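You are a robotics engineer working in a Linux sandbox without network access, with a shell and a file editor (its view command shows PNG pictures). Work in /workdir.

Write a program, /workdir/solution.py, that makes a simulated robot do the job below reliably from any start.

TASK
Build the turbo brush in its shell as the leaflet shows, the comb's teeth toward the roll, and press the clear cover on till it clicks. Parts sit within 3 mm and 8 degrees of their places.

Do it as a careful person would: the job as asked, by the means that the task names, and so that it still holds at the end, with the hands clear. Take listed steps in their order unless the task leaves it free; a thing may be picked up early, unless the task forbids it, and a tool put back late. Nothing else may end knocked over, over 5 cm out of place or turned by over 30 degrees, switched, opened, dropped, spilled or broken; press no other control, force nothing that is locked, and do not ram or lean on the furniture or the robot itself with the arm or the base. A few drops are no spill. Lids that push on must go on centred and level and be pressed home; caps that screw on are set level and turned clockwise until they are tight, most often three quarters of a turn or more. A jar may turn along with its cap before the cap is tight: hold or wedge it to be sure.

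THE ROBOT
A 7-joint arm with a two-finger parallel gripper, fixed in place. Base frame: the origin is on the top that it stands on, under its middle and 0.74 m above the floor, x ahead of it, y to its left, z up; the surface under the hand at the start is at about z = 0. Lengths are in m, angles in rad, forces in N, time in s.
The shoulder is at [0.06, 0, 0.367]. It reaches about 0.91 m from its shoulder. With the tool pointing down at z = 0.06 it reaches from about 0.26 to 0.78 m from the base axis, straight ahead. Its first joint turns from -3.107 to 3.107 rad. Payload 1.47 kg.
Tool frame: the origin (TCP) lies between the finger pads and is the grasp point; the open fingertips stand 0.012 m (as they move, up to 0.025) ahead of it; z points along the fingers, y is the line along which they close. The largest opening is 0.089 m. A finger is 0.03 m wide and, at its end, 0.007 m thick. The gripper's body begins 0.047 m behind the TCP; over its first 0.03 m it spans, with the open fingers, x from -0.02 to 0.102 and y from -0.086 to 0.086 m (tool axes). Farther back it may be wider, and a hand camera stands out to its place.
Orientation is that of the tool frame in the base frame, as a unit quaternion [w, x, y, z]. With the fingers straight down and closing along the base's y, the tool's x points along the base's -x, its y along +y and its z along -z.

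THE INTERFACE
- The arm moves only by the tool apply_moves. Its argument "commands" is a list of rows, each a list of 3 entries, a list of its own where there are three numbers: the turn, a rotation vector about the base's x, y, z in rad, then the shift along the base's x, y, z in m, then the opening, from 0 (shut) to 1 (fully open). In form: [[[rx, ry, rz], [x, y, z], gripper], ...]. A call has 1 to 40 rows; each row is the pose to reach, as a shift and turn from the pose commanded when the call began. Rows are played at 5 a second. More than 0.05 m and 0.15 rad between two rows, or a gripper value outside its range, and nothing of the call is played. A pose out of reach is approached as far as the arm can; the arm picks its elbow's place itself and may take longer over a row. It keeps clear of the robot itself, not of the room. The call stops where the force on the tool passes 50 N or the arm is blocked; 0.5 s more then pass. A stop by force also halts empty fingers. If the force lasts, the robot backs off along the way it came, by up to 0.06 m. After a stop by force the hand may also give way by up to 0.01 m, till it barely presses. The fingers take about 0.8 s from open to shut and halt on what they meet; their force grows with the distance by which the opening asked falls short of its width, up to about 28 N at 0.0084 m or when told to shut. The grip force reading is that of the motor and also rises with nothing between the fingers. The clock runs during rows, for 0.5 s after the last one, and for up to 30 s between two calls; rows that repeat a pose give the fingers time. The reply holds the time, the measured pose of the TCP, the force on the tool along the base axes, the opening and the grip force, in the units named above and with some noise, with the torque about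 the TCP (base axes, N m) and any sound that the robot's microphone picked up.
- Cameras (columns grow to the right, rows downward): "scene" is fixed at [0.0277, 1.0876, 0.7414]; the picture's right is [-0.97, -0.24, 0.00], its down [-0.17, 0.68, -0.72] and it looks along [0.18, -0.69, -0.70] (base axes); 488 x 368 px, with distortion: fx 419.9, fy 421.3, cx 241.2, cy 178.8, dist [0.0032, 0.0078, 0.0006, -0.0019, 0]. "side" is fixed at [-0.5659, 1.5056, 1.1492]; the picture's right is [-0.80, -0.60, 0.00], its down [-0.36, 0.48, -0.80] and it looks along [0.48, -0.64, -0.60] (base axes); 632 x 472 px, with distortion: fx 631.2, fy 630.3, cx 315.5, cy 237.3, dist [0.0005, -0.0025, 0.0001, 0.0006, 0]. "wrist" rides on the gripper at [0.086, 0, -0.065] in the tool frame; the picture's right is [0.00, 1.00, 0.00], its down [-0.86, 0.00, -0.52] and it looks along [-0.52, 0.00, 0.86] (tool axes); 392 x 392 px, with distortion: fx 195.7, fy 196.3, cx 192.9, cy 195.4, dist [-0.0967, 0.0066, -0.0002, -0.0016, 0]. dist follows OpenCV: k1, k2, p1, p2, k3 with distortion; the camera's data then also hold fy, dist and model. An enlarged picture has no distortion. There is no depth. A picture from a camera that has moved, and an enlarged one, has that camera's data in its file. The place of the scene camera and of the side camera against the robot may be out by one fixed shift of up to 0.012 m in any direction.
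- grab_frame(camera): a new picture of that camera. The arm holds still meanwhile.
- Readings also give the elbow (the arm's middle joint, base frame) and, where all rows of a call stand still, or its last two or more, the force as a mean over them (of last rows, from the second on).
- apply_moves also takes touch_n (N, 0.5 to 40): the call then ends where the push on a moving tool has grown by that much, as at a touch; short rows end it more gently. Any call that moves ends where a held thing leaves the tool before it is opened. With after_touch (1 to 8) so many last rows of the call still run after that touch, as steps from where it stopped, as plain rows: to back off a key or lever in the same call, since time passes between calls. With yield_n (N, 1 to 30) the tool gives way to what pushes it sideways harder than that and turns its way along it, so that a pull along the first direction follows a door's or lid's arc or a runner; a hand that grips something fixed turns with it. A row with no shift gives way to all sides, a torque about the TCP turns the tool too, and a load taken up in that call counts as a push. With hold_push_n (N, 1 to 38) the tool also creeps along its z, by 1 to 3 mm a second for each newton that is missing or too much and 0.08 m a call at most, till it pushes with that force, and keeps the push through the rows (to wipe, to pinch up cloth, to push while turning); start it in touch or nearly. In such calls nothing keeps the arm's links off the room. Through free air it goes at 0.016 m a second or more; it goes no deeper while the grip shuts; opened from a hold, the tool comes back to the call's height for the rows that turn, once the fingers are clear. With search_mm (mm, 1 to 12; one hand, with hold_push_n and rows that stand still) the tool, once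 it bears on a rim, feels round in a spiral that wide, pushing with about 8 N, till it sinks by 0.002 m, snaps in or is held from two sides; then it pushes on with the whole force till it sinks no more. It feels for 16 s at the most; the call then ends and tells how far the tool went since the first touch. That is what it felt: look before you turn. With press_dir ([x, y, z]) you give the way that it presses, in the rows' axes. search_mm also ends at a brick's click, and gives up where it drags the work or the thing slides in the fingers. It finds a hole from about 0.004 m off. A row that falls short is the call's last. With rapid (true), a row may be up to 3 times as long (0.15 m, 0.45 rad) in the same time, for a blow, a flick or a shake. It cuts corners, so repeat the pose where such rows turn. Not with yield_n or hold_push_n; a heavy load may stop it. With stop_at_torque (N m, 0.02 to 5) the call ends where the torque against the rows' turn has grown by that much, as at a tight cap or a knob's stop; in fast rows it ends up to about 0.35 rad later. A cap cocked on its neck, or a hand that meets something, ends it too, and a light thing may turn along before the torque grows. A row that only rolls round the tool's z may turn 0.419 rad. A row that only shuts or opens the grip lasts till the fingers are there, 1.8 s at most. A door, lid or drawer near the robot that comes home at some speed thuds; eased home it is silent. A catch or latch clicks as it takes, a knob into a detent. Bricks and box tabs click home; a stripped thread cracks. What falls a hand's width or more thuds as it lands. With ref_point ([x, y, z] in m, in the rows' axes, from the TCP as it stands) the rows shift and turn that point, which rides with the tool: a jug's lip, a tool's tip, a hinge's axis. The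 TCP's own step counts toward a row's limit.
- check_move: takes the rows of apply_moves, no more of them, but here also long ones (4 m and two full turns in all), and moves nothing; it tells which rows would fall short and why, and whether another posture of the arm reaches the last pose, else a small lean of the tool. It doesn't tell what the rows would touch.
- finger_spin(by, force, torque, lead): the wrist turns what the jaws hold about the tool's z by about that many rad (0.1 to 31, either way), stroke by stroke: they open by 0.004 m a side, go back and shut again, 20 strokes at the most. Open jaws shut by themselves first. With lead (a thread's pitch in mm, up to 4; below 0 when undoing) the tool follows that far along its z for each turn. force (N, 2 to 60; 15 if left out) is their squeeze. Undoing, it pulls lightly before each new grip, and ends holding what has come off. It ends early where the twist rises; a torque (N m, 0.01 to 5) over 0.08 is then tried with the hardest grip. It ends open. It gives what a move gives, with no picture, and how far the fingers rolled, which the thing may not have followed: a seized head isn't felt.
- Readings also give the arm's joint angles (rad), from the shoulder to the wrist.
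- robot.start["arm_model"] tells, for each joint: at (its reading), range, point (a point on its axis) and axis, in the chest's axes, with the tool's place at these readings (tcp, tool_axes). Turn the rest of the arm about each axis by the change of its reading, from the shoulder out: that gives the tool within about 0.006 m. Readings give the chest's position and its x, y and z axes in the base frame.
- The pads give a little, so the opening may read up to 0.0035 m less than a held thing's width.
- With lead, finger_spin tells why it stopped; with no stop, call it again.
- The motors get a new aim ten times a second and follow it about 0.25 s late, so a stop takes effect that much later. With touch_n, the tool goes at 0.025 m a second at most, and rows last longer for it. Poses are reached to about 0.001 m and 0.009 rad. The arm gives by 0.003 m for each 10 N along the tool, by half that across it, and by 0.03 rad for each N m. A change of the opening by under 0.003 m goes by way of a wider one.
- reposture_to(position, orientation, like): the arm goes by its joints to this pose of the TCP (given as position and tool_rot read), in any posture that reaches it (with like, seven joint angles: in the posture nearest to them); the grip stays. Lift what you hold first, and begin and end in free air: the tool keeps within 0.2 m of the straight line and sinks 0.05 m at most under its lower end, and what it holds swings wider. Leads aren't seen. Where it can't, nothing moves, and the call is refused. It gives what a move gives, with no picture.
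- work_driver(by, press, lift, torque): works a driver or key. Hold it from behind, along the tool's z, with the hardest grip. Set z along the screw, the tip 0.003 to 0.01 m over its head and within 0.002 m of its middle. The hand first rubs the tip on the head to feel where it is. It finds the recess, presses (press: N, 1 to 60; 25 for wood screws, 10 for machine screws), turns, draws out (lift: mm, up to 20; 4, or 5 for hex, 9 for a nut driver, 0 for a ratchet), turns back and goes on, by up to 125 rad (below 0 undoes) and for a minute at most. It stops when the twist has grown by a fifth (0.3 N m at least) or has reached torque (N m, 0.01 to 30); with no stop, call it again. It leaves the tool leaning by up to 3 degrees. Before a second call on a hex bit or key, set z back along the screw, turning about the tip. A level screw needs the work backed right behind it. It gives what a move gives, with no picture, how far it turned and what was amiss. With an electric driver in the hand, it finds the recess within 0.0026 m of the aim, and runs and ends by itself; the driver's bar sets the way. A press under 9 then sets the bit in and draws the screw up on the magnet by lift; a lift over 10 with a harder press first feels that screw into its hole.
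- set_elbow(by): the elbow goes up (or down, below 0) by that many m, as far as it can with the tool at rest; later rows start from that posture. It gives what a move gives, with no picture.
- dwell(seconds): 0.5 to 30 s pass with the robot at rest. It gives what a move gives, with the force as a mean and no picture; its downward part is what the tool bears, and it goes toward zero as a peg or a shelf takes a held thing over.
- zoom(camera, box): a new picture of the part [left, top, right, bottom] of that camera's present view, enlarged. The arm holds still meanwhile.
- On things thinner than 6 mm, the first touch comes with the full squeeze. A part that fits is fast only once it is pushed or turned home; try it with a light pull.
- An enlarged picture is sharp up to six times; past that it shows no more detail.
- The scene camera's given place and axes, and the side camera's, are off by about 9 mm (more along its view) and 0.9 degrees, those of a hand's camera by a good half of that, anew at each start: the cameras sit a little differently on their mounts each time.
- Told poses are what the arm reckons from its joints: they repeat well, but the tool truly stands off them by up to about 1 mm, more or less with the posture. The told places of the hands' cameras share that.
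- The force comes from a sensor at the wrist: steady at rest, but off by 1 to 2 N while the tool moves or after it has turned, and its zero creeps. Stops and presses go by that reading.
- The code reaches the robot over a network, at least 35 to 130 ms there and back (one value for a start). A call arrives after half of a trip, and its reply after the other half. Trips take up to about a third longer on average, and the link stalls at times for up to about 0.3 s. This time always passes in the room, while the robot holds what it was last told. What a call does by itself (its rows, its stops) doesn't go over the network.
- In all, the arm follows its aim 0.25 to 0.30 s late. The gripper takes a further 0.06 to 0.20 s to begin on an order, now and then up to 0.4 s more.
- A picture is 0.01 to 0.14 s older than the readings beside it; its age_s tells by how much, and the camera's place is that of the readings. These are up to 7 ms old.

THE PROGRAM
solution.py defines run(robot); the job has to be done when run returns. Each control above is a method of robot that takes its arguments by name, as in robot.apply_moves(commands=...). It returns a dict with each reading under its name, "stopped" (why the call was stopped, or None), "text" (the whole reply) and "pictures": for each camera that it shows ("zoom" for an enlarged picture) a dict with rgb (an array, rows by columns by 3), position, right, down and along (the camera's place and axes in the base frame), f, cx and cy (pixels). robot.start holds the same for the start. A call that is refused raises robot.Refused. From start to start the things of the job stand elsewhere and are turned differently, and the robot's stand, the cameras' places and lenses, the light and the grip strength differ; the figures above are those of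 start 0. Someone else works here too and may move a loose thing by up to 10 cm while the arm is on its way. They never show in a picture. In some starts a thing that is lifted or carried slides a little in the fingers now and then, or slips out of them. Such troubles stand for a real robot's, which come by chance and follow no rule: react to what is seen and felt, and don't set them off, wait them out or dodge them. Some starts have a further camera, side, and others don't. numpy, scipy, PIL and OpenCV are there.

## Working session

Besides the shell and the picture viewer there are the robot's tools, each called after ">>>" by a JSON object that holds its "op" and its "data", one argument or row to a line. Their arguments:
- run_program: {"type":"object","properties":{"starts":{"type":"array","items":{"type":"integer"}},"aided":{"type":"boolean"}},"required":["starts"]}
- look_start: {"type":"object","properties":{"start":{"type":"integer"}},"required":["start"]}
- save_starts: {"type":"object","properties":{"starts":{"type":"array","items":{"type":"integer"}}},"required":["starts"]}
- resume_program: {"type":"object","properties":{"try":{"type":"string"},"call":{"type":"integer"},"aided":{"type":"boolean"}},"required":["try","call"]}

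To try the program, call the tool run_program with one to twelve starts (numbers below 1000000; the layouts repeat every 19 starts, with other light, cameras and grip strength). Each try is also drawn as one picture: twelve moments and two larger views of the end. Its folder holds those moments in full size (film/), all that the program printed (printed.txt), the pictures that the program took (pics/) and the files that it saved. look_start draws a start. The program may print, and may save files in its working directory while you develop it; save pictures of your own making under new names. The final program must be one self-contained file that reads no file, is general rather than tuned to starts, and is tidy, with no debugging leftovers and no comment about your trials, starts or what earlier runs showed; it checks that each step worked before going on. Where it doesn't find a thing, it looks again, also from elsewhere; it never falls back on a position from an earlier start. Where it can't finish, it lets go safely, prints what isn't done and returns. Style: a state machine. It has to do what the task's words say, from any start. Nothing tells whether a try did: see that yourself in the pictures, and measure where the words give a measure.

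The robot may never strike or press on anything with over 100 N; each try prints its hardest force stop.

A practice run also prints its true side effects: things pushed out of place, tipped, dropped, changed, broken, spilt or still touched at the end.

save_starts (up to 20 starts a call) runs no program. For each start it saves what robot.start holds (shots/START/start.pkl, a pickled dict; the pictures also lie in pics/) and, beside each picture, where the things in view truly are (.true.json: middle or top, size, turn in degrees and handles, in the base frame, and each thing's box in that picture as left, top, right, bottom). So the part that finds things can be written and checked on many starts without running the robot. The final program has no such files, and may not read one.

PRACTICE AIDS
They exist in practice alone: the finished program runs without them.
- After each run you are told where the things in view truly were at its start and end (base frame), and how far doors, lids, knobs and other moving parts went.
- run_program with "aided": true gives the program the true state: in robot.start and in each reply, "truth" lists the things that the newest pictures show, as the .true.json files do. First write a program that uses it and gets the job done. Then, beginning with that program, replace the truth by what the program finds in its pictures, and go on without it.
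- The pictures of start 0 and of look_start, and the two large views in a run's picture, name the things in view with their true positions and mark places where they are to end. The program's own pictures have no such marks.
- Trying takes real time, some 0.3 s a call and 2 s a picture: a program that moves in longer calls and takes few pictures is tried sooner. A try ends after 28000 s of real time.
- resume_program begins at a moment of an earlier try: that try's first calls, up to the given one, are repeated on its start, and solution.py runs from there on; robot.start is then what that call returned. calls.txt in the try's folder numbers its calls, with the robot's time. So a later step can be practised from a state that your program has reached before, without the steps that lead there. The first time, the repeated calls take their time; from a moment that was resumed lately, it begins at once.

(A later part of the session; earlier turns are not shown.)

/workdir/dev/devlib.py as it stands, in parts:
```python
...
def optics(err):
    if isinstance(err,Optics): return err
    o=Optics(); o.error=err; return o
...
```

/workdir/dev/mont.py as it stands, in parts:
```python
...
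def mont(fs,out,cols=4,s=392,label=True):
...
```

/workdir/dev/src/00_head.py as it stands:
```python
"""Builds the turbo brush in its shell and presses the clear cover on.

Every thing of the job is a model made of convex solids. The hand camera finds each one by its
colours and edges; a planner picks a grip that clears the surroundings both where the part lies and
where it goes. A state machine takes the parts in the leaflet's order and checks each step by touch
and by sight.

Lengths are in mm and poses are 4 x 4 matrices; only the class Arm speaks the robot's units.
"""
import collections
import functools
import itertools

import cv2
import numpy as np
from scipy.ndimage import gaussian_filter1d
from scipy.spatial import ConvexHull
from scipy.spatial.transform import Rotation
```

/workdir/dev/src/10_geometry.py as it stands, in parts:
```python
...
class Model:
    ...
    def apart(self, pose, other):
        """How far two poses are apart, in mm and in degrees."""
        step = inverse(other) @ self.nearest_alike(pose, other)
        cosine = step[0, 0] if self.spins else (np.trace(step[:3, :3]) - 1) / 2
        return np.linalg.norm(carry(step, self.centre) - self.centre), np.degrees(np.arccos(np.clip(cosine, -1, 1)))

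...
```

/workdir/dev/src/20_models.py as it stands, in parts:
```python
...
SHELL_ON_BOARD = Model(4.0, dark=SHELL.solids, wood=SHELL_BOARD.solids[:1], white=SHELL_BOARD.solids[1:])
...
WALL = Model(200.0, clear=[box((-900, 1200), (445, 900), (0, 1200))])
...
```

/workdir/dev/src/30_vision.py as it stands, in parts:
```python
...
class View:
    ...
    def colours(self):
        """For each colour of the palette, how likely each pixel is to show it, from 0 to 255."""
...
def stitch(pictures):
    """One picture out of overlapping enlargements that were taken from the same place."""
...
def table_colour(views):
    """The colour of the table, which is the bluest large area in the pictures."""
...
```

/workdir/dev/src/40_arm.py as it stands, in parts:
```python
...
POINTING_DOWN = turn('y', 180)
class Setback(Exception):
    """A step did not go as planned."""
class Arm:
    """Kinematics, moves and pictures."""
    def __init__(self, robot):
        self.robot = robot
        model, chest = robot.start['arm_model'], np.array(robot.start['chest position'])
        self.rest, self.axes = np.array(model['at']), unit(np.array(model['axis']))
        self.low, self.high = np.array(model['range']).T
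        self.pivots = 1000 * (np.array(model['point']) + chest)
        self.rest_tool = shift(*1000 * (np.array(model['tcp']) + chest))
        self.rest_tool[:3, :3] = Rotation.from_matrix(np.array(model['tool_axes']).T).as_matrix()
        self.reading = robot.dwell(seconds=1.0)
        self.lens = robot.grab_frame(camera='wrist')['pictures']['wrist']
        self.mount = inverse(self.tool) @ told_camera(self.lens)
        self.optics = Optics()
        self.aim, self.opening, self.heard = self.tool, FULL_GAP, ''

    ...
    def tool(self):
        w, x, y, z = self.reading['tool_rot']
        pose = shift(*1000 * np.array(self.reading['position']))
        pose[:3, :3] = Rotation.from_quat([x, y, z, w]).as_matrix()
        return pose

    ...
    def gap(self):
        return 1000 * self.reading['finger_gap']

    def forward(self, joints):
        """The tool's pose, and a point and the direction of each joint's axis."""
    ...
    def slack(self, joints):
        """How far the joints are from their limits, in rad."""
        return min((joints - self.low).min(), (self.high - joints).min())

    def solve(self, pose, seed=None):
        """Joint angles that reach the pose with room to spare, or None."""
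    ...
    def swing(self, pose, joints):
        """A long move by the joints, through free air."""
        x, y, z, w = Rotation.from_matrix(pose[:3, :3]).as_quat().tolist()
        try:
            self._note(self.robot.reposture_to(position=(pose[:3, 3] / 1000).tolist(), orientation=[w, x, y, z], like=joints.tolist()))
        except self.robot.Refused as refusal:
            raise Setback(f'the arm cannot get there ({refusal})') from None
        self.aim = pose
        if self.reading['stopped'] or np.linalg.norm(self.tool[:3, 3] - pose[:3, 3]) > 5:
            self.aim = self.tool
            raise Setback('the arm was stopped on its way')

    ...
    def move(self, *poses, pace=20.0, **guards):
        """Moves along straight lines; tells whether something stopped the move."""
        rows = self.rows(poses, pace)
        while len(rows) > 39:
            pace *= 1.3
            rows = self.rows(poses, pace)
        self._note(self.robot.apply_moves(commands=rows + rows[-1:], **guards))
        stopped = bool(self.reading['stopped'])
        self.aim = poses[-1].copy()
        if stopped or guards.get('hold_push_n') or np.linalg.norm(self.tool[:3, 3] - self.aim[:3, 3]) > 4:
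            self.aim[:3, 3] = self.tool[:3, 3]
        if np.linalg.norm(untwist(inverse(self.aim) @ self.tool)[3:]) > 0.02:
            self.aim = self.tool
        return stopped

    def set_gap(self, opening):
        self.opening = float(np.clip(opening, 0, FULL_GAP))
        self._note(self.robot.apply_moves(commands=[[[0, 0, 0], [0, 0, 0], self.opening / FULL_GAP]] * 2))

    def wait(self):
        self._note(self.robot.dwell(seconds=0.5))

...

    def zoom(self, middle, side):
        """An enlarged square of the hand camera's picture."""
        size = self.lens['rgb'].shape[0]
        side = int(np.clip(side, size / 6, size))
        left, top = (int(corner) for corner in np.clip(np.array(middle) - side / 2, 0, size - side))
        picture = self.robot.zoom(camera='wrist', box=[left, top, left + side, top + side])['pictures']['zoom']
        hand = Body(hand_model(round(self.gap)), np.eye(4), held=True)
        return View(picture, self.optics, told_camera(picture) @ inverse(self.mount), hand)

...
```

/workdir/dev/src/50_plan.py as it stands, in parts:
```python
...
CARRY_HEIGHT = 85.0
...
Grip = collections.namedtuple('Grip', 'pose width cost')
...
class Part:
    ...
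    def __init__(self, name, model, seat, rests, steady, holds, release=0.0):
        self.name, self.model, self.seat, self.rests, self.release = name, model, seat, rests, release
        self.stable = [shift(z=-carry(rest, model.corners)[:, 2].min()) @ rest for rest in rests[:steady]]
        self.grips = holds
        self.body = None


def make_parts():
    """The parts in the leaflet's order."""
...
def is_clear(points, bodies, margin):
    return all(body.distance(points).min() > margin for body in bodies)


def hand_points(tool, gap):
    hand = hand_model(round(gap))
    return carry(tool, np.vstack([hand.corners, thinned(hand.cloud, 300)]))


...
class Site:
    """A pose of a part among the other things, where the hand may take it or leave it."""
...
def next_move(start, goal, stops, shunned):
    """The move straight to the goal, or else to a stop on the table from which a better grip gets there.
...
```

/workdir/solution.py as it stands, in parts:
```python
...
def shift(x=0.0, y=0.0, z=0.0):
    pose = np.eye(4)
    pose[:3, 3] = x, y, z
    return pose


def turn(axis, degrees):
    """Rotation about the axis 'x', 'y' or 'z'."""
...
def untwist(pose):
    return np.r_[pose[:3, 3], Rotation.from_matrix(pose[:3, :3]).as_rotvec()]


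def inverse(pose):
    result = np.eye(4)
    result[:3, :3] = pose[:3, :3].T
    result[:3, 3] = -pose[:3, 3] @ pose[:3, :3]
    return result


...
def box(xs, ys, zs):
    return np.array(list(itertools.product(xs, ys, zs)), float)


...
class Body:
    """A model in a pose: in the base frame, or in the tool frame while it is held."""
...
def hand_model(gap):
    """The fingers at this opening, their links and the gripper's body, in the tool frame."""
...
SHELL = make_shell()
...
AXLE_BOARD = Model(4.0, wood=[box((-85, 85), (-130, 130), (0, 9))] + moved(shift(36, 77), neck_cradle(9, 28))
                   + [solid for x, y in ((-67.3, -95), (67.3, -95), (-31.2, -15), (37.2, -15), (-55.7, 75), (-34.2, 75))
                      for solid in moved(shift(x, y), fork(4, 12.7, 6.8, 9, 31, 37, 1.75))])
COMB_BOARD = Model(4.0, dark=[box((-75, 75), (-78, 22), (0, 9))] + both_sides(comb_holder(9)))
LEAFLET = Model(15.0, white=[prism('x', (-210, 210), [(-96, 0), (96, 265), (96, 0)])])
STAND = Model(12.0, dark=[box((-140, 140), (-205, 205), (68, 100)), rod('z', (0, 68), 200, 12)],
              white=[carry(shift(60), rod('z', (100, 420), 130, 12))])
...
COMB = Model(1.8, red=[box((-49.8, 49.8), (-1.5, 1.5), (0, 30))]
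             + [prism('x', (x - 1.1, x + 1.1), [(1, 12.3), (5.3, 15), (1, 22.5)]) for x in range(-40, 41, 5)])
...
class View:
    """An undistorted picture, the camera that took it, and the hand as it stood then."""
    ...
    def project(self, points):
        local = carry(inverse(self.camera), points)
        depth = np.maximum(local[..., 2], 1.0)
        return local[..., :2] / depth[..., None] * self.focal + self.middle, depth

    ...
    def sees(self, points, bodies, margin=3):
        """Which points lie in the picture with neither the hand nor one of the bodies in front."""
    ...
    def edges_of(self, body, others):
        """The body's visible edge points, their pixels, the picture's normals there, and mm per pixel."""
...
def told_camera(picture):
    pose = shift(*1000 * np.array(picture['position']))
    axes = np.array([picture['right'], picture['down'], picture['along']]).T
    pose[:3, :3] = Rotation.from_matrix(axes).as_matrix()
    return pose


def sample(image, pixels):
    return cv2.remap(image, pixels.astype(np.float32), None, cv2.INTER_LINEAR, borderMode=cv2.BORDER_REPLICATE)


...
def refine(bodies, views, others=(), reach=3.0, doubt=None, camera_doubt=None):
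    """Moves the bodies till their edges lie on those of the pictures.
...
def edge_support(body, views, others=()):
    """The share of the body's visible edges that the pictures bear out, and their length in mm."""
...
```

```bash
cd /workdir/dev; cat > src/60_scene.py <<'E'


# ---------------------------------------------------------------------------------------------
# The table: what stands on it, where to look from, and how to get there
# ---------------------------------------------------------------------------------------------

TRAVEL_HEIGHT = 70.0
SIGHT = 20.0  # the hand camera sees past the fingers at this angle to them
CONVINCING = 0.45


class Scene:
    def __init__(self, arm):
        self.arm, self.parts = arm, make_parts()
        self.large = [Body(STAND, np.eye(4))]
        self.shell, self.boards, self.panoramas = None, [], []

    def small(self, but=None):
        """The bodies that lie on the table."""
        bodies = [self.shell, *self.boards] + [part.body for part in self.parts if part is not but]
        return [body for body in bodies if body and not body.held]

    def others(self, but=None):
        return self.small(but) + self.large[:1]

    def site(self, part, pose):
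        return Site(self.arm, part, pose, self.small(part), self.large)

    def seat(self, part):
        return self.shell.pose @ part.seat

    def outline_of_hand(self):
        """Points of the hand and of what it holds, in the tool frame."""
        loads = [part.body.corners for part in self.parts if part.body and part.body.held]
        return np.vstack([hand_points(np.eye(4), self.arm.gap), *loads])

    def travel(self, pose, joints):
        """Swings the arm to the pose, high over the table and wide of the large things."""
        ends = [self.arm.joints, joints]
        for share in (0, 0.25, 0.5, 1):
            tucked = [angles + share * ([angles[0], -0.2, 0, 2.0, angles[4], 1.0 * np.sign(angles[5]), angles[6]] - angles)
                      for angles in ends]
            stages = [ends[0], *tucked[:2 * bool(share)], ends[1]]
            if self._is_free(np.vstack([self._steps(*leg) for leg in zip(stages, stages[1:])])):
                stops = [stop for leg in zip(stages, stages[1:]) for stop in self._stops(*leg)]
                for stop in stops[:-1]:
                    self.arm.swing(self.arm.forward(stop)[0], stop)
                self.arm.swing(pose, joints)
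                return
        raise Setback('there is no free way for the arm')

    @staticmethod
    def _steps(start, end):
        return np.linspace(start, end, int(np.abs(end - start).max() / 0.06) + 3)

    def _is_free(self, path):
        outline = self.outline_of_hand()
        points = np.array([carry(self.arm.forward(joints)[0], outline) for joints in path])
        forearm = np.array([self.arm.forearm(joints) for joints in path])
        heights = points[..., 2].min(1) - TRAVEL_HEIGHT
        rooms = [body.distance(cloud.reshape(-1, 3)).reshape(len(path), -1).min(1) - margin
                 for body in self.large for cloud, margin in ((points, 20), (forearm, 60))]
        return all(room.min() > min(0, room[0] - 1, room[-1] - 1) for room in [heights, *rooms])

    def _stops(self, start, end):
        """Cuts a swing into pieces that stay near their straight lines, as the robot demands."""
        track = np.array([self.arm.forward(joints)[0][:3, 3] for joints in self._steps(start, end)])
        bulge = np.linalg.norm(track - np.linspace(track[0], track[-1], len(track)), axis=1).max()
        if bulge < 140 and track[:, 2].min() > track[[0, -1], 2].min() - 30:
            return [end]
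        return self._stops(start, (start + end) / 2) + self._stops((start + end) / 2, end)

    def view_pose(self, target, distance, yaw, slant):
        """The tool's pose from which the camera looks at the target, slant degrees off straight down."""
        pose = turn('z', yaw) @ turn('y', SIGHT - slant) @ POINTING_DOWN
        pose[:3, 3] = target - carry(pose, self.arm.mount[:3, 3] + carry(turn('y', -SIGHT), (0, 0, distance)))
        return pose

    def look_at(self, target, distance, used, slant=25, yaws=range(0, 360, 30)):
        """Takes the camera to where it sees the target, if it can from another side than those used, and notes that side."""
        options = []
        for yaw, steeper, farther in itertools.product(yaws, (0, 17), (0, 70)):
            pose = self.view_pose(target, distance + farther, yaw, slant + steeper)
            eye, hand = carry(pose, self.arm.mount[:3, 3]), hand_points(pose, self.arm.gap)
            sameness = sum(max(0, 100 - abs((yaw - other + 180) % 360 - 180)) for other in used)
            if hand[:, 2].min() > CARRY_HEIGHT and is_clear(hand, self.large, 25) and is_clear(np.linspace(eye, target, 30), self.large, 0):
                options.append((sameness / 15 + steeper / 10 + farther / 40, yaw, pose))
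        reachable = []
        for cost, yaw, pose in sorted(options, key=lambda option: option[0]):
            joints = self.arm.solve(pose) if len(reachable) < 8 else None
            if joints is not None and is_clear(self.arm.forearm(joints), self.large, 60):
                effort = 0.4 * np.abs(joints - self.arm.joints).max() + 5 * max(0, 0.3 - self.arm.slack(joints))
                reachable.append((cost + effort, yaw, pose, joints))
        for _, yaw, pose, joints in sorted(reachable, key=lambda option: option[0]):
            with contextlib.suppress(Setback):
                self.travel(pose, joints)
                used.append(yaw)
                return True
        return False

    def pictures_of(self, points, distances):
        """Pictures of the points, from a new side at each of the distances."""
        views, used = [], []
        for distance in distances:
            if self.look_at((points.min(0) + points.max(0)) / 2, distance, used):
                views.append(self.arm.picture_of(points))
        return views

    def find_large_things(self):
        """The leaflet leans behind the shell, before the wall."""
        guesses = [Body(LEAFLET, self.shell.pose @ shift(x, y)) for x in range(-80, 81, 4) for y in range(304, 337, 4)]
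        leaflet = max(guesses, key=lambda guess: edge_support(guess, self.panoramas))
        refine([leaflet], self.panoramas, reach=8, doubt=[ON_LEVEL])
        self.large[1:] = [leaflet, Body(WALL, self.shell.pose)]

    def find_small_things(self):
        """Searches the panoramas for the parts that aren't in place yet, and for the boards that they come on."""
        loose = [part for part in self.parts if not part.seated]
        self.boards = []
        for part in loose:
            part.body = None
        for part in sorted(loose, key=lambda part: ['green', 'orange', 'red', 'purple', 'grey', 'brass'].index(part.model.main_colour)):
            hiding = self.large[:2] + [other.body for other in self.parts if other.body]
            body, score = search(part.model, part.rests, self.panoramas, self.shell.middle, 520, hiding + [self.shell], hiding)
            part.body = body if score > 0.25 else None
        for model in COMB_BOARD, AXLE_BOARD:
            known = self.large[:2] + self.small()
            body, score = search(model, [np.eye(4)], self.panoramas, self.shell.middle, 520, known, known, level=True)
            self.boards += [body] * (score > 0.35)

    def stops(self, part):
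        """Sites for the part on a spot of bare table that the arm reaches well."""
        spots = carry(self.shell.pose, box(range(-400, 401, 10), range(-260, 221, 10), [0]))
        bare, seen = np.zeros(len(spots)), np.full(len(spots), 0.2)
        for view in self.panoramas:
            visible = view.sees(spots, self.large[:1])
            bare += visible * sample(view.colours['table'], view.project(spots[None])[0])[0] / 255
            seen += visible
        was_taken = KDTree(np.vstack([spots[bare / seen < 0.35], self.shell.middle])).query(spots)[0]
        room = np.min([was_taken] + [body.distance(spots + (0, 0, 5)) for body in self.small(part) + self.large[1:]], axis=0)
        room -= 0.8 * part.model.radius
        awkward = np.abs(np.linalg.norm(spots[:, :2] - self.arm.pivots[1, :2], axis=1) - 530)
        best = np.argmax(np.minimum(room, 70) / 20 - 10 * (room < 10) - (awkward / 130) ** 2)
        outward = np.degrees(np.arctan2(*(spots[best] - self.arm.pivots[1])[1::-1]))
        return [self.site(part, shift(*spots[best]) @ turn('z', outward + yaw) @ rest)
                for rest in part.stable for yaw in (45, 135, 225, 315)]
E
cat > src/70_job.py <<'E'


# ---------------------------------------------------------------------------------------------
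# The job
# ---------------------------------------------------------------------------------------------

State = enum.Enum('State', 'FIND_SHELL CALIBRATE SURVEY LOOK PLAN PICK CARRY SET_DOWN PRESS LET_GO REVIEW RECOVER PARK DONE')
MOST_SETBACKS = 15
MOST_PICKS = 8


class Job:
    """The state machine. Each state is a method that gives the next state, or raises a Setback."""

    def __init__(self, robot):
        self.arm = Arm(robot)
        self.scene = Scene(self.arm)
        self.cover = self.scene.parts[-1]
        self.overview, self.sides_used = [], []
        self.move = self.stance = None
        self.to_seat = self.reviewed = self.clicked = False
        self.setbacks, self.picks, self.shunned = 0, collections.Counter(), []

    @property
    def part(self):
        """The part whose turn it is."""
        return next((part for part in self.scene.parts if not part.seated), None)

    def run(self):
        state = State.FIND_SHELL
        while state is not State.DONE:
            try:
                state = getattr(self, state.name.lower())()
            except Setback as setback:
                print(f'{state.name}: {setback}')
                self.setbacks += 1
                state = State.RECOVER if self.setbacks < MOST_SETBACKS + 3 else State.DONE
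        missing = [part.name for part in self.scene.parts if not part.seated]
        print('Not in place: ' + ', '.join(missing) if missing else 'The brush is built and its cover is on.')

    def find_shell(self):
        arm, scene = self.arm, self.scene
        ahead = np.degrees(np.arctan2(arm.tool[1, 3], arm.tool[0, 3]))
        arm.move(shift(z=max(0, 370 - arm.tool[2, 3])) @ arm.tool)
        for bearing in sorted(range(-80, 81, 40), key=lambda bearing: abs(bearing - ahead)):
            target = carry(turn('z', bearing), (450, 0, 0))
            if scene.look_at(target, 480, [], slant=20, yaws=(bearing - 25, bearing + 25)):
                self.overview = [arm.panorama()]
                arm.optics.table = table_colour(self.overview)
                shell, _ = search(SHELL_ON_BOARD, [np.eye(4)], self.overview, target, 450, scene.large, scene.large[:1], level=True)
                if shell and settle(Body(shell.model, shell.pose), self.overview, scene.large, reach=8) > 0.53:
                    scene.shell = shell
                    scene.large[1:] = [Body(LEAFLET, shell.pose @ shift(x, 315)) for x in (-60, 60)] + [Body(WALL, shell.pose)]
                    return State.CALIBRATE
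        raise Setback('the shell is not to be seen')

    def calibrate(self):
        """Fits the shell's place and the hand camera's true place together, in pictures from all round."""
        scene, shell = self.scene, self.scene.shell
        views = scene.pictures_of(shell.corners, (330, 230, 330, 230, 230))
        for reach in (20, 8, 3):
            refine([shell], views + self.overview, scene.large[:1], reach, [(8, 8, 0.02, 0.02, 0.02, 2)], (4, 4, 10, 1, 1, 1))
        if len(views) < 3 or edge_support(shell, views) < 0.5:
            scene.shell, self.arm.optics.error = None, np.eye(4)
            raise Setback('the pictures of the shell do not agree')
        return State.SURVEY

    def survey(self):
        scene = self.scene
        scene.panoramas, across = [], 20 + 100 * np.sin(len(self.sides_used) / 2)
        for x in (-240, -80, 80, 240):
            used = self.sides_used[-1:] + self.sides_used[-4:-3]
            if scene.look_at(carry(scene.shell.pose, (x, across, 0)), 450, used, slant=10):
                scene.panoramas.append(self.arm.panorama())
            self.sides_used += used[-1:]
        if len(scene.panoramas) < 2:
            raise Setback('the table cannot be seen')
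        self.arm.optics.table = table_colour(scene.panoramas)
        if len(scene.large) > 3:
            scene.find_large_things()
        scene.find_small_things()
        return State.LOOK

    def look(self):
        """Finds the part's exact pose in close pictures from two sides."""
        scene, part = self.scene, self.part
        if part is self.cover and not self.reviewed:
            return State.REVIEW
        if not part.body:
            raise Setback(f'the {part.name} is not to be seen')
        around = part.body.middle + box(*[(-12, 12)] * 3)
        views = scene.pictures_of(np.vstack([part.body.corners, around, 2 * around - part.body.middle]), (220, 220))
        expected, part.body = part.body, None
        others = scene.others()
        found = [(expected, settle(expected, views, others))] if views else []
        if views and (part.model is COMB or found[0][1] < 0.6):
            found.append(search(part.model, part.rests, views, expected.middle, 50, others, []))
        body, score = max(found, key=lambda pair: pair[1], default=(None, 0))
        if score < CONVINCING:
            raise Setback(f'the {part.name} is not where it was')
        part.body = body
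        beside = [other for other in scene.site(part, body.pose).beside if other is not scene.shell]
        refine(beside, views, [body, scene.shell], 2.5, [(1, 1, 0.3, 0.2, 0.2, 1)] * len(beside))
        if not self.is_in_place(part) or part is self.cover and not self.clicked:
            return State.PLAN
        return self.finish_part()

    def is_in_place(self, part):
        distance, angle = part.model.apart(part.body.pose, self.scene.seat(part))
        return distance < 2.0 and angle < 5

    def finish_part(self):
        self.part.seated, self.shunned = True, []
        return State.LOOK if self.part else State.PARK

    def plan(self):
        scene, part = self.scene, self.part
        self.picks[part.name] += 1
        if self.picks[part.name] > MOST_PICKS:
            return State.PARK
        start, goal = scene.site(part, part.body.pose), scene.site(part, shift(z=part.release) @ scene.seat(part))
        stops = scene.stops(part)
        self.move = next_move(start, goal, stops, self.shunned) or next_move(start, goal, stops, [])
        if not self.move:
            part.body = None
            raise Setback(f'there is no way to grip the {part.name}')
        self.to_seat = self.move.site is goal
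        return State.PICK

    def pick(self):
        arm, scene, part, stance = self.arm, self.scene, self.part, self.move.pick
        body, others = part.body, scene.others(part)
        self.shunned.append(stance.tool)
        grip = inverse(body.pose) @ stance.tool
        arm.set_gap(stance.opening)
        scene.travel(stance.empty.hover, stance.empty.joints)
        arm.glide(stance.empty.near)
        view = arm.picture_of(body.corners, 1.5)
        refine([body], [view], others, 1.5, [(0.5, 0.5, 0.5, 0.7, 0.7, 0.7)])
        if likeness(body, [view], others) < 0.35:
            part.body = None
            self.shunned.pop()
            raise Setback(f'the {part.name} has moved')
        drift = arm.tool @ inverse(view.tool)
        arm.glide(drift @ body.pose @ grip, pace=5, short=1.5)
        arm.set_gap(0)
        if not -2.2 < arm.gap - self.move.grip.width < 1.5:
            arm.set_gap(max(stance.opening, arm.gap + 4))
            raise Setback(f'the fingers did not close on the {part.name} as they should')
        self.shunned.pop()
        part.body = Body(part.model, inverse(arm.tool) @ drift @ stance.place @ inverse(stance.tool) @ body.pose @ grip, held=True)
        correction = arm.aim @ inverse(stance.tool)
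        arm.glide(correction @ stance.loaded.near, pace=5, force=12)
        arm.glide(stance.loaded.hover, force=12)
        return State.CARRY

    def look_in_hand(self):
        """Finds how the part sits between the fingers now."""
        arm, part = self.arm, self.part
        if arm.gap < 1:
            raise Setback(f'the {part.name} has slipped out')
        held = part.body
        view = arm.picture_of(carry(arm.tool, held.corners), 1.3)
        closing = np.abs(held.pose[1, :3]) > 0.7
        score = settle(held, [view], self.scene.others(), np.r_[np.where(closing, 0.3, 3), np.where(closing, 8, 1)])
        if score < 0.35:
            raise Setback(f'the {part.name} sits strangely in the fingers')
        return view

    def stance_for_load(self):
        part = self.part
        grip = Grip(inverse(part.body.pose), self.move.grip.width, 0.0)
        stance = self.move.site.stance(grip) or self.move.site.stance(grip, -0.6)
        if not stance:
            raise Setback(f'the {part.name} cannot be set down there as it is held')
        return stance

    def carry(self):
        self.look_in_hand()
        self.stance = self.stance_for_load()
        self.scene.travel(self.stance.loaded.hover, self.stance.loaded.joints)
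        return State.SET_DOWN

    def set_down(self):
        arm, scene, part = self.arm, self.scene, self.part
        self.look_in_hand()
        place = self.stance.place
        arm.glide(shift(z=22) @ place @ inverse(part.body.pose))
        view = self.look_in_hand()
        shell = Body(scene.shell.model, scene.shell.pose)
        if self.to_seat:
            refine([shell], [view], [part.body] + scene.small()[1:], 1.5, [(0.7, 0.7, 0.4, 0.1, 0.1, 0.2)])
        drift = arm.tool @ inverse(view.tool) @ shell.pose @ inverse(scene.shell.pose)
        goal = drift @ place @ inverse(part.body.pose)
        arm.move(shift(z=17) @ goal, pace=3)
        lag = shift(*(arm.aim - arm.tool)[:3, 3])
        bottom = shift(z=0 if self.to_seat and part.release else -2) @ lag @ goal
        arm.move(shift(z=14) @ lag @ goal, bottom, pace=2, touch_n=3)
        left = arm.tool[2, 3] - goal[2, 3]
        if left > 2:
            self.feel_way_in(goal)
        return State.PRESS if part is self.cover and self.to_seat else State.LET_GO

    def feel_way_in(self, goal):
        arm = self.arm
        arm.push(5, search_mm=3)
        if arm.tool[2, 3] - goal[2, 3] > 2:
            raise Setback(f'the {self.part.name} does not go in')

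    def press(self):
        self.arm.push(25)
        self.clicked = 'snap' in self.arm.heard
        return State.LET_GO

    def let_go(self):
        arm, scene, part, stance = self.arm, self.scene, self.part, self.stance
        correction = arm.tool @ inverse(stance.tool)
        arm.set_gap(stance.opening)
        part.body = Body(part.model, shift(z=-part.release * self.to_seat) @ stance.place)
        arm.move(correction @ stance.empty.near, pace=5)
        arm.move(stance.empty.hover)
        if not self.to_seat or part is self.cover:
            return State.LOOK
        views = [arm.picture_of(part.body.corners, 1.4)]
        refine([part.body], views, scene.others(part), 2.5, [(1, 1, 1, 3, 3, 3)])
        return self.finish_part() if self.is_in_place(part) and likeness(part.body, views, scene.others(part)) > CONVINCING else State.LOOK

    def review(self):
        """Makes sure that all the parts still sit in their places before the cover goes on."""
        scene = self.scene
        views = scene.pictures_of(carry(scene.shell.pose, SHELL.corners), (230, 230, 230))
        for part in scene.parts[:-1]:
            refine([part.body], views, scene.others(part), 2.5, [(1, 1, 1, 3, 3, 3)])
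            part.seated = self.is_in_place(part) and likeness(part.body, views, scene.others(part)) > 0.3
        self.reviewed = self.part is self.cover
        return State.LOOK

    def recover(self):
        return State.PARK

    def park(self):
        arm = self.arm
        arm.move(shift(z=60) @ arm.tool)
        return State.DONE


def run(robot):
    Job(robot).run()
E
python - <<'E'
s=open('src/00_head.py').read()
s=s.replace("import collections\nimport functools","import collections\nimport contextlib\nimport enum\nimport functools").replace("import ConvexHull","import ConvexHull, KDTree")
open('src/00_head.py','w').write(s)
s=open('src/50_plan.py').read()
s=s.replace("        self.body = None\n","        self.body, self.seated = None, False\n")
open('src/50_plan.py','w').write(s)
s=open('src/40_arm.py').read()
a=s.index("    def set_gap")
s=s[:a]+'''    def glide(self, pose, pace=10.0, force=5.0, short=3.0):
        """A straight move that should meet nothing, and may end only so many mm short."""
        self.move(pose, pace=pace, touch_n=force)
        if np.linalg.norm(self.tool[:3, 3] - pose[:3, 3]) > short:
            raise Setback(f'the hand fell short ({self.reading["stopped"] or "out of reach"})')

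    def push(self, force, **search):
        """Presses straight down with that force."""
        self.move(*[self.aim] * 10, hold_push_n=force, press_dir=[0, 0, -1], **search)

'''+s[a:]
a=s.index("    def zoom")
s=s[:a]+'''    def _zoom(self, middle, side):
        size = self.lens['rgb'].shape[0]
        side = int(np.clip(side, size / 6, size))
        left, top = (int(corner) for corner in np.clip(np.array(middle) - side / 2, 0, size - side))
        return self.robot.zoom(camera='wrist', box=[left, top, left + side, top + side])['pictures']['zoom']

    def _view(self, picture):
        hand = Body(hand_model(round(self.gap)), np.eye(4), held=True)
        return View(picture, self.optics, told_camera(picture) @ inverse(self.mount), hand)

    def picture_of(self, points, margin=1.1):
        """An enlarged picture of the hand camera that just holds the points."""
        self.wait()
        pixels = np.clip(self.pixels(points), 0, self.lens['rgb'].shape[0])
        return self._view(self._zoom((pixels.min(0) + pixels.max(0)) / 2, margin * np.ptp(pixels, axis=0).max()))

    def panorama(self):
        """All that the hand camera sees beyond the fingers, in more detail than one picture holds."""
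        self.wait()
        size = self.lens['rgb'].shape[0]
        return self._view(stitch([self._zoom((u * size, v * size), 0.358 * size) for v in (0.179, 0.472) for u in (0.179, 0.5, 0.821)]))
'''
open('src/40_arm.py','w').write(s)
E
cat > dbg.py <<'E'


# ------------------------------------------------------------------ dev only
import time as _time, pickle as _pickle, traceback as _tb
np.set_printoptions(suppress=True, precision=2, linewidth=220)
_J = [None]; _N = [0]; _T0 = _time.time()
def _rel(pose):
    sh = _J[0].scene.shell
    p = pose if sh is None else inverse(sh.pose) @ pose
    return untwist(p) * [1, 1, 1, 57.3, 57.3, 57.3]
def _log(*a): print(f'[{_N[0]} t{_J[0].arm.reading["time"]:.0f} r{_time.time()-_T0:.0f}]', *a, flush=True)
class _Robot:
    def __init__(s, r): s._r = r; s.start = r.start; s.Refused = r.Refused; s.truth = None
    def __getattr__(s, name):
        f = getattr(s._r, name)
        def g(**k):
            _N[0] += 1
            r = f(**k)
            if 'truth' in r: s.truth = r['truth']
            if name in ('apply_moves', 'reposture_to') and _J[0] and (VERBOSE or r['stopped'] or 'heard' in r['text']):
                sh = _J[0].scene.shell; P = np.eye(4) if sh is None else inverse(sh.pose)
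                _log('   ', name[:5], {a: b for a, b in k.items() if a not in ('commands', 'position', 'orientation', 'like', 'press_dir')}, carry(P, 1e3 * np.array(r['position'])), 'F', P[:3, :3] @ r['force'], 'T', P[:3, :3] @ r['wrist_torque'], round(r['finger_gap'] * 1e3, 1), (r['stopped'] or '')[:70], [l for l in r['text'].splitlines() if l.startswith('heard')] or '')
                if 'search_mm' in k: print(r['text'][:600])
            return r
        return g
VERBOSE = False
def _wrap_state(name):
    f = getattr(Job, name)
    def g(self):
        global VERBOSE
        VERBOSE = name in _VERB
        if name in ('look', 'survey'): _pickle.dump(_snapshot(self), open(f'job{_N[0]}.pkl', 'wb'))
        p = self.part
        r = f(self)
        extra = ''
        if name == 'calibrate': extra = f'shell {untwist(self.scene.shell.pose)*[1,1,1,57.3,57.3,57.3]} err {untwist(self.arm.optics.error)*[1,1,1,1e3,1e3,1e3]}'
        if name == 'survey': extra = ' '.join(f'{q.name[-5:]} {_rel(q.body.pose)[:3].round() if q.body else None}' for q in self.scene.parts if not q.seated) + f' boards {[_rel(b.pose)[:2].round() for b in self.scene.boards]}'
        if name in ('look', 'let_go') and p.body: extra = f'{_rel(p.body.pose)} off seat {np.round(p.model.apart(p.body.pose, self.scene.seat(p)), 1)}'
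        if name == 'review': extra = ' '.join(str(np.round(q.model.apart(q.body.pose, self.scene.seat(q)), 1)) for q in self.scene.parts[:-1])
        if name == 'plan' and self.move: m = self.move; extra = f'cost {m.cost:.1f} w {m.grip.width} seat {self.to_seat} grip {untwist(m.grip.pose)[:3]} lean {np.degrees(np.arccos(-m.pick.tool[2,2])):.0f} {np.degrees(np.arccos(-m.site.stance(m.grip).tool[2,2])):.0f}'
        _log(name.upper(), p.name[-12:] if p else '', extra, _S[:] or '', '->', r.name); _S.clear()
        return r
    setattr(Job, name, g)
_VERB = ('set_down', 'press'); _S = []
def _snapshot(j):
    return dict(err=j.arm.optics.error, table=j.arm.optics.table, shell=j.scene.shell.pose, large=[b.pose for b in j.scene.large], boards=[(b.model is COMB_BOARD, b.pose) for b in j.scene.boards], parts=[(p.seated, p.body and p.body.pose) for p in j.scene.parts])
for _s in State:
    if _s is not State.DONE: _wrap_state(_s.name.lower())
_K = [0]
def _overlay(tag, view, bodies, others=()):
    k = 2 if view.size[0] < 600 else 1
    im = cv2.resize((255 * (view.image[..., ::-1] / 255) ** 0.7).astype(np.uint8), None, fx=k, fy=k, interpolation=cv2.INTER_CUBIC)
    for n, b in enumerate(bodies):
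        for u, v in (view.edges_of(b, [o for o in [*bodies, *others] if o is not b])[1] + 0.5) * k - 0.5:
            cv2.circle(im, (int(u * 16), int(v * 16)), 14, [(0, 0, 255), (0, 255, 0), (255, 0, 255), (0, 255, 255), (255, 255, 0)][n % 5], -1, cv2.LINE_AA, 4)
    _K[0] += 1; cv2.imwrite(f'o{_N[0]:03d}_{_K[0]}_{tag}.jpg', im)
_like = likeness; _depth = [0]
def _top(f, tag):
    def g(*a, **k):
        _depth[0] += 1
        try: r = f(*a, **k)
        finally: _depth[0] -= 1
        if not _depth[0]:
            body, sc, views = (r[0], r[1], a[2]) if tag == 'search' else (a[0], r, a[1])
            _S.append(f'{tag[:3]} {sc:.2f}')
            if body and views[0].size[0] < 600:
                for v in views: _overlay(tag, v, [body])
        return r
    return g
likeness, settle, search = _top(likeness, 'like'), _top(settle, 'settle'), _top(search, 'search')
_lih = Job.look_in_hand
def _lih2(self):
    before = self.part.body.pose
    try: return _lih(self)
    finally: _S.append(f'hand {(untwist(inverse(before) @ self.part.body.pose) * [1,1,1,57.3,57.3,57.3]).round(1)}')
Job.look_in_hand = _lih2
_fst = Scene.find_small_things
def _fst2(self):
    _fst(self)
    for v in self.panoramas: _overlay('survey', v, self.small() + self.large[1:2])
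Scene.find_small_things = _fst2
def run(robot):
    r = _Robot(robot); j = Job(r); _J[0] = j
    j.run()
E
cat > mk.sh <<'E'
#!/bin/bash
cd /workdir/dev; cat src/*.py "$@" > ../solution.py; python -c "import ast;ast.parse(open('/workdir/solution.py').read())" && wc -l ../solution.py
E
chmod +x mk.sh; ./mk.sh dbg.py; python -m pyflakes ../solution.py 2>&1 | head
```

```text
1525 ../solution.py
python3.13: No module named pyflakes
```

```bash
cd /workdir/dev; grep -h "heard" ../runs/014*/printed.txt | cut -c1-260 | head -3; python - <<'E'
s=open('src/70_job.py').read()
a=s.index("        drift = arm.tool @ inverse(view.tool)\n        arm.glide(drift"); b=s.index("        return State.CARRY")
s=s[:a]+'''        target = arm.tool @ inverse(view.tool) @ body.pose @ grip
        arm.glide(target, pace=5, short=1.8)
        arm.set_gap(0)
        if not -2.2 < arm.gap - self.move.grip.width < 1.5:
            arm.set_gap(max(stance.opening, arm.gap + 4))
            raise Setback(f'the fingers did not close on the {part.name} as they should')
        self.shunned.pop()
        across, _, along = carry(inverse(arm.tool), target[:3, 3])
        part.body = Body(part.model, shift(across, 0, along) @ inverse(self.move.grip.pose), held=True)
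        arm.glide(shift(z=25) @ target, pace=5, force=12)
        arm.glide(stance.loaded.hover, force=12)
'''+s[b:]
s=s.replace("""        self.look_in_hand()
        place = self.stance.place
""","""        self.look_in_hand()
        place, arm.heard = self.stance.place, ''
""")
open('src/70_job.py','w').write(s)
E
./mk.sh dbg.py
```

```text
touch [ -0.1 -18.5  93.1] F [0.0, 0.4, -3.5] gap 0.0139 28.1 stopped in row 15: the force on the tool changed by as much as was asked; the commanded pose now lies on the row's line, as far along as the tool got ['heard: snap']
1525 ../solution.py
```

>>> {"op": "run_program", "data": {
  "starts": [10],
  "aided": true
}}

```text
start 10: the program ran to its end; ended at 166 s after 115 calls; force stops 0; side effects: none; picture: runs/018_start10/film.png
truly, at the start (base frame, m): red comb middle [0.306, -0.026, 0.024], turned -114.0 degrees; bearing block middle [0.308, 0.201, 0.013], turned -43.0 degrees; bearing block middle [0.307, 0.048, 0.022], turned -48.0 degrees; small brush roll middle [0.538, 0.328, 0.034], turned -129.0 degrees; green turbine middle [0.601, 0.279, 0.034], turned -129.0 degrees; orange gear middle [0.698, 0.256, 0.034], turned -129.0 degrees; hose neck middle [0.615, 0.106, 0.019], turned -165.0 degrees; clear turbo brush cover middle [0.37, -0.162, 0.029], turned -140.0 degrees; turbo brush shell middle [0.462, 0.097, 0.026], turned -135.0 degrees; turbo brush leaflet middle [0.662, -0.149, 0.133], turned -134.0 degrees; comb board middle [0.278, -0.014, 0.011], turned -114.0 degrees; axle board middle [0.611, 0.269, 0.019], turned -129.0 degrees
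truly, at the end (base frame, m): red comb middle [0.306, -0.026, 0.024], turned -114.0 degrees; bearing block middle [0.477, 0.178, 0.026], turned 44.0 degrees; bearing block middle [0.381, 0.081, 0.026], turned -135.0 degrees; small brush roll middle [0.538, 0.328, 0.034], turned -129.0 degrees; green turbine middle [0.601, 0.279, 0.034], turned -129.0 degrees; orange gear middle [0.698, 0.256, 0.034], turned -129.0 degrees; hose neck middle [0.615, 0.106, 0.019], turned -165.0 degrees; clear turbo brush cover middle [0.37, -0.162, 0.029], turned -140.0 degrees; turbo brush shell middle [0.461, 0.097, 0.026], turned -135.0 degrees; comb board middle [0.278, -0.014, 0.011], turned -114.0 degrees; axle board middle [0.611, 0.269, 0.019], turned -129.0 degrees; turbo brush leaflet middle [0.662, -0.149, 0.133], turned -134.0 degrees; white cone deck middle [0.228, -0.313, 0.01], turned -135.0 degrees
0.71', 'hand [ 0.1  0.5 -0.1 -0.4 -1.   0.4]'] -> SET_DOWN
[79 t99 r95]     apply {'touch_n': 5.0} [-66.13 -46.12  76.14] F [-0.21  0.07  0.  ] T [-0.01 -0.04 -0.  ] 8.2  
[82 t102 r98]     apply {} [-65.64 -46.04  71.44] F [-0.21 -0.07 -0.1 ] T [ 0.01 -0.04 -0.  ] 8.2  
[83 t104 r100]     apply {'touch_n': 3} [-66.98 -46.26  54.64] F [0.42 0.   0.8 ] T [0.01 0.05 0.  ] 8.2 stopped in row 11: the force on the tool changed by as much as was ask 
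[83 t107 r100] SET_DOWN earing block  ['set 0.78', 'hand [ 0.  -0.1  0.1 -0.  -0.4  0.1]', 'set 0.79', 'hand [ 0.1 -0.1  0.1  0.1 -0.1  0. ]'] -> LET_GO
[88 t112 r104] LET_GO earing block [-67.92 -46.37  13.01  -0.19  -0.25  -0.9 ] off seat [0.8 1. ] ['lik 0.87'] -> LOOK
[94 t119 r108] LOOK earing block [144.05 -73.35   9.18   0.71   0.63 -93.27] off seat [81.6 86.7] ['set 0.72'] -> PLAN
[94 t119 r110] PLAN earing block cost 0.7 w 8 seat True grip [-0.   -0.   41.37] lean 1 0  -> PICK
[103 t135 r120] PICK earing block  ['lik 0.86'] -> CARRY
[106 t139 r124] CARRY earing block  ['set 0.76', 'hand [-0.2  0.1 -0.2 -0.1 -0.7 -0.1]'] -> SET_DOWN
[109 t140 r127]     apply {'touch_n': 5.0} [ 66.6  -46.62  77.92] F [-0.14  0.28  0.  ] T [-0.04 -0.01 -0.  ] 8.2  
[112 t144 r129]     apply {} [ 67.09 -46.68  73.12] F [-0.    0.14  0.2 ] T [-0.02  0.01  0.  ] 8.2  
[113 t146 r131]     apply {'touch_n': 3} [ 67.73 -46.89  62.22] F [ 0.07 -0.07  0.2 ] T [ 0.01  0.   -0.  ] 0.0 stopped in row 9: the force on the tool changed by as much as was aske 
[114 t148 r145]     apply {'hold_push_n': 5, 'search_mm': 3} [ 64.48 -47.47  62.22] F [ 0.57 -0.56  4.1 ] T [ 0.06 -0.06 -0.01] 0.0  
time: 165.1
position: [0.3826, 0.0854, 0.0623]
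tool_rot: [0.004, 0.923, -0.384, -0.003]
force: [-0.8, 0.0, 4.1]
mean force: [-0.68, -0.25, 4.89]
wrist_torque: [-0.08, 0.0, -0.01]
finger_gap: 0.0
grasp_force: 20.5
joint angles: [0.257, 0.271, 0.0, 2.71, -0.021, 0.173, 1.066]
elbow: [0.184, 0.0332, 0.6351]
joints allow a turn about the tool's z of: [2.967, -5.061]
the tool went since the first touch: [0.0017, 0.0026, 0.0]
chest position: [-0.0001, 0.0002, 0.367]
chest axes: [[1.0, 0.0, 0.0001], [0.0, 1.0, 0.0], [-0.0001, 0.0, 1.0]]
SET_DOWN: the second bearing block does not go in
[114 t165 r145] RECOVER earing block  ['set 0.78', 'hand [-0.1 -0.7 -1.3 -0.2 -0.1  0. ]', 'set 0.79', 'hand [ 0.   0.5 -0.4  0.2  0.2  0.1]'] -> PARK
[115 t166 r147] PARK earing block   -> DONE
Not in place: second bearing block, comb, brush roll, gear, turbine, hose neck, cover
```

```bash
cd /workdir/runs/018_start10; head -12 printed.txt | cut -c1-330; ls | head -60 | tr '\n' ' '; tail -8 calls.txt | cut -c1-300; cat ../../dev/mont.py
```

```text
[11 t7 r10] FIND_SHELL earing block  ['sea 0.66', 'set 0.69'] -> CALIBRATE
[26 t27 r24] CALIBRATE earing block shell [ 461.81   96.94    0.05   -0.02    0.03 -135.37] err [ 1.49 -1.1   3.34 -7.24 -7.08  9.74]  -> SURVEY
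[58 t46 r67] SURVEY earing block block [  35. -182.    1.] block [142. -74.  11.] comb [192. -21.  17.]  roll [-218. -111.   34.] gear [-280.   55.   33.] rbine [-228.  -31.   33.]  neck [-115.  102.   20.] cover [248. 119.  -0.] boards [array([198., -25.]), array([-228.,  -16.])] ['sea 0.64', 'sea 0.69', 'sea 0.75', 'sea 0.63',
[64 t78 r78] LOOK earing block [  37.09 -181.49   -0.09    1.14    0.37  -88.11] off seat [171.6  88.1] ['set 0.77'] -> PLAN
[64 t78 r79] PLAN earing block cost 0.3 w 8 seat True grip [-0.   -0.   41.37] lean 1 0  -> PICK
[73 t93 r88] PICK earing block  ['lik 0.84'] -> CARRY
[76 t98 r92] CARRY earing block  ['set 0.71', 'hand [ 0.1  0.5 -0.1 -0.4 -1.   0.4]'] -> SET_DOWN
[79 t99 r95]     apply {'touch_n': 5.0} [-66.13 -46.12  76.14] F [-0.21  0.07  0.  ] T [-0.01 -0.04 -0.  ] 8.2  
[82 t102 r98]     apply {} [-65.64 -46.04  71.44] F [-0.21 -0.07 -0.1 ] T [ 0.01 -0.04 -0.  ] 8.2  
[83 t104 r100]     apply {'touch_n': 3} [-66.98 -46.26  54.64] F [0.42 0.   0.8 ] T [0.01 0.05 0.  ] 8.2 stopped in row 11: the force on the tool changed by as much as was ask 
[83 t107 r100] SET_DOWN earing block  ['set 0.78', 'hand [ 0.  -0.1  0.1 -0.  -0.4  0.1]', 'set 0.79', 'hand [ 0.1 -0.1  0.1  0.1 -0.1  0. ]'] -> LET_GO
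[88 t112 r104] LET_GO earing block [-67.92 -46.37  13.01  -0.19  -0.25  -0.9 ] off seat [0.8 1. ] ['lik 0.87'] -> LOOK
calls.txt film film.png job26.pkl job58.pkl job88.pkl o058_1_survey.jpg o058_2_survey.jpg o058_3_survey.jpg o058_4_survey.jpg o064_5_settle.jpg o064_6_settle.jpg o069_7_like.jpg o075_8_settle.jpg o078_9_settle.jpg o081_10_settle.jpg o088_11_like.jpg o094_12_settle.jpg o094_13_settle.jpg o099_14_like.jpg o105_15_settle.jpg o108_16_settle.jpg o111_17_settle.jpg pics printed.txt solution.py 108 140.3 s zoom
109 143.1 s apply_moves
110 144.1 s dwell
111 144.2 s zoom
112 145.5 s apply_moves
113 147.9 s apply_moves
114 165.1 s apply_moves
115 166.5 s apply_moves
import cv2,sys,glob,numpy as np
def mont(fs,out,cols=4,s=392,label=True):
    ims=[]
    for f in fs:
        i=cv2.imread(f) if isinstance(f,str) else f
        k=s/max(i.shape[:2]); 
        if abs(k-1)>1e-3: i=cv2.resize(i,None,fx=k,fy=k,interpolation=cv2.INTER_CUBIC if k>1 else cv2.INTER_AREA)
        o=np.zeros((s,s,3),np.uint8);o[:i.shape[0],:i.shape[1]]=i[:s,:s]
        if label and isinstance(f,str): cv2.putText(o,f.split('/')[-1][:-4],(3,14),0,0.45,(0,255,255),1)
        ims.append(o)
    while len(ims)%cols: ims.append(np.zeros_like(ims[0]))
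    cv2.imwrite(out,np.vstack([np.hstack(ims[r:r+cols]) for r in range(0,len(ims),cols)]))
if __name__=='__main__':
    run=glob.glob(f'runs/{int(sys.argv[1]):03d}_*')[0]
    ids=[]
    for a in sys.argv[2].split(','):
        if '-' in a: x,y=a.split('-'); ids+=range(int(x),int(y)+1)
        else: ids.append(int(a))
    fs=[f for i in ids for f in sorted(glob.glob(f'{run}/pics/{i:03d}_*.png'))]
    mont(fs,sys.argv[5] if len(sys.argv)>5 else 'pics/m1.png',int(sys.argv[3]) if len(sys.argv)>3 else 4,int(sys.argv[4]) if len(sys.argv)>4 else 392)
```

```bash
cd /workdir; cat > dev/ov.py <<'E'
import sys,glob
sys.path.insert(0,'/workdir/dev')
from mont import mont
d=glob.glob(f'/workdir/runs/{sys.argv[1]}*')[0]; fs=[]
for a in sys.argv[2].split(','):
    x,y=(a.split('-')*2)[:2]
    fs+=[f for f in sorted(glob.glob(d+'/o*.jpg'),key=lambda f:int(f.split('/')[-1].split('_')[1])) if int(x)<=int(f.split('/')[-1][1:].split('_')[0])<=int(y)]
mont(fs,'/workdir/pics/m1.png',int(sys.argv[3]) if len(sys.argv)>3 else 4,int(sys.argv[4]) if len(sys.argv)>4 else 392); print(len(fs))
E
python dev/ov.py 018 78-111 3 480
```

```text
9
```

View /workdir/pics/m1.png

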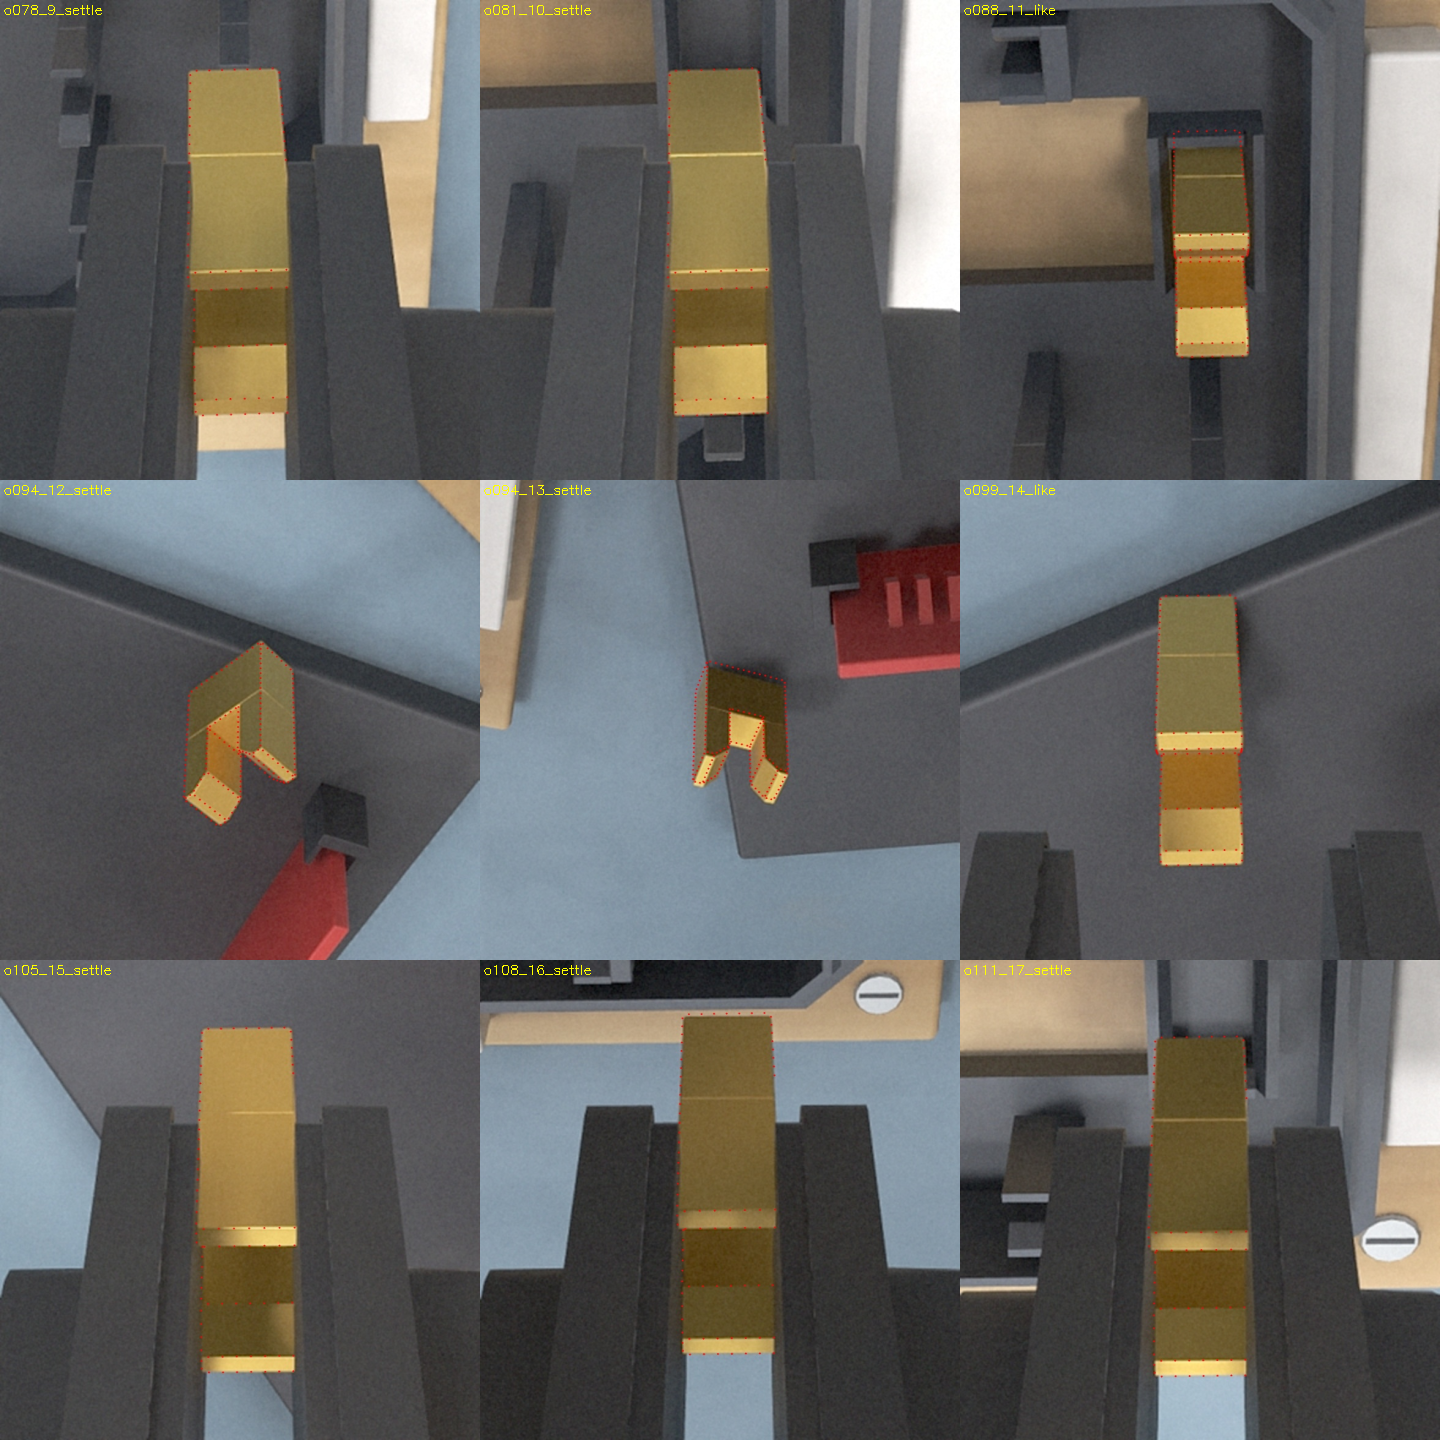

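```bash
cd /workdir/dev; cat > x1.py <<'E'
def run(robot):
    def show(r): print(r['time'],r['position'],r['force'],r['finger_gap'],r['grasp_force'],r['stopped'],[ (t['centre'],t['foot_top_z'],t['tilt']) for t in r.get('truth',[]) if 'block' in t['name']])
    show(robot.start)
    for k in range(8):
        show(robot.apply_moves(commands=[[[0,0,0],[0,0,-0.002],0]]*2,touch_n=3))
        robot.zoom(camera='wrist',box=[150,190,240,280])
E
./mk.sh x1.py
```

```text
1447 ../solution.py
```

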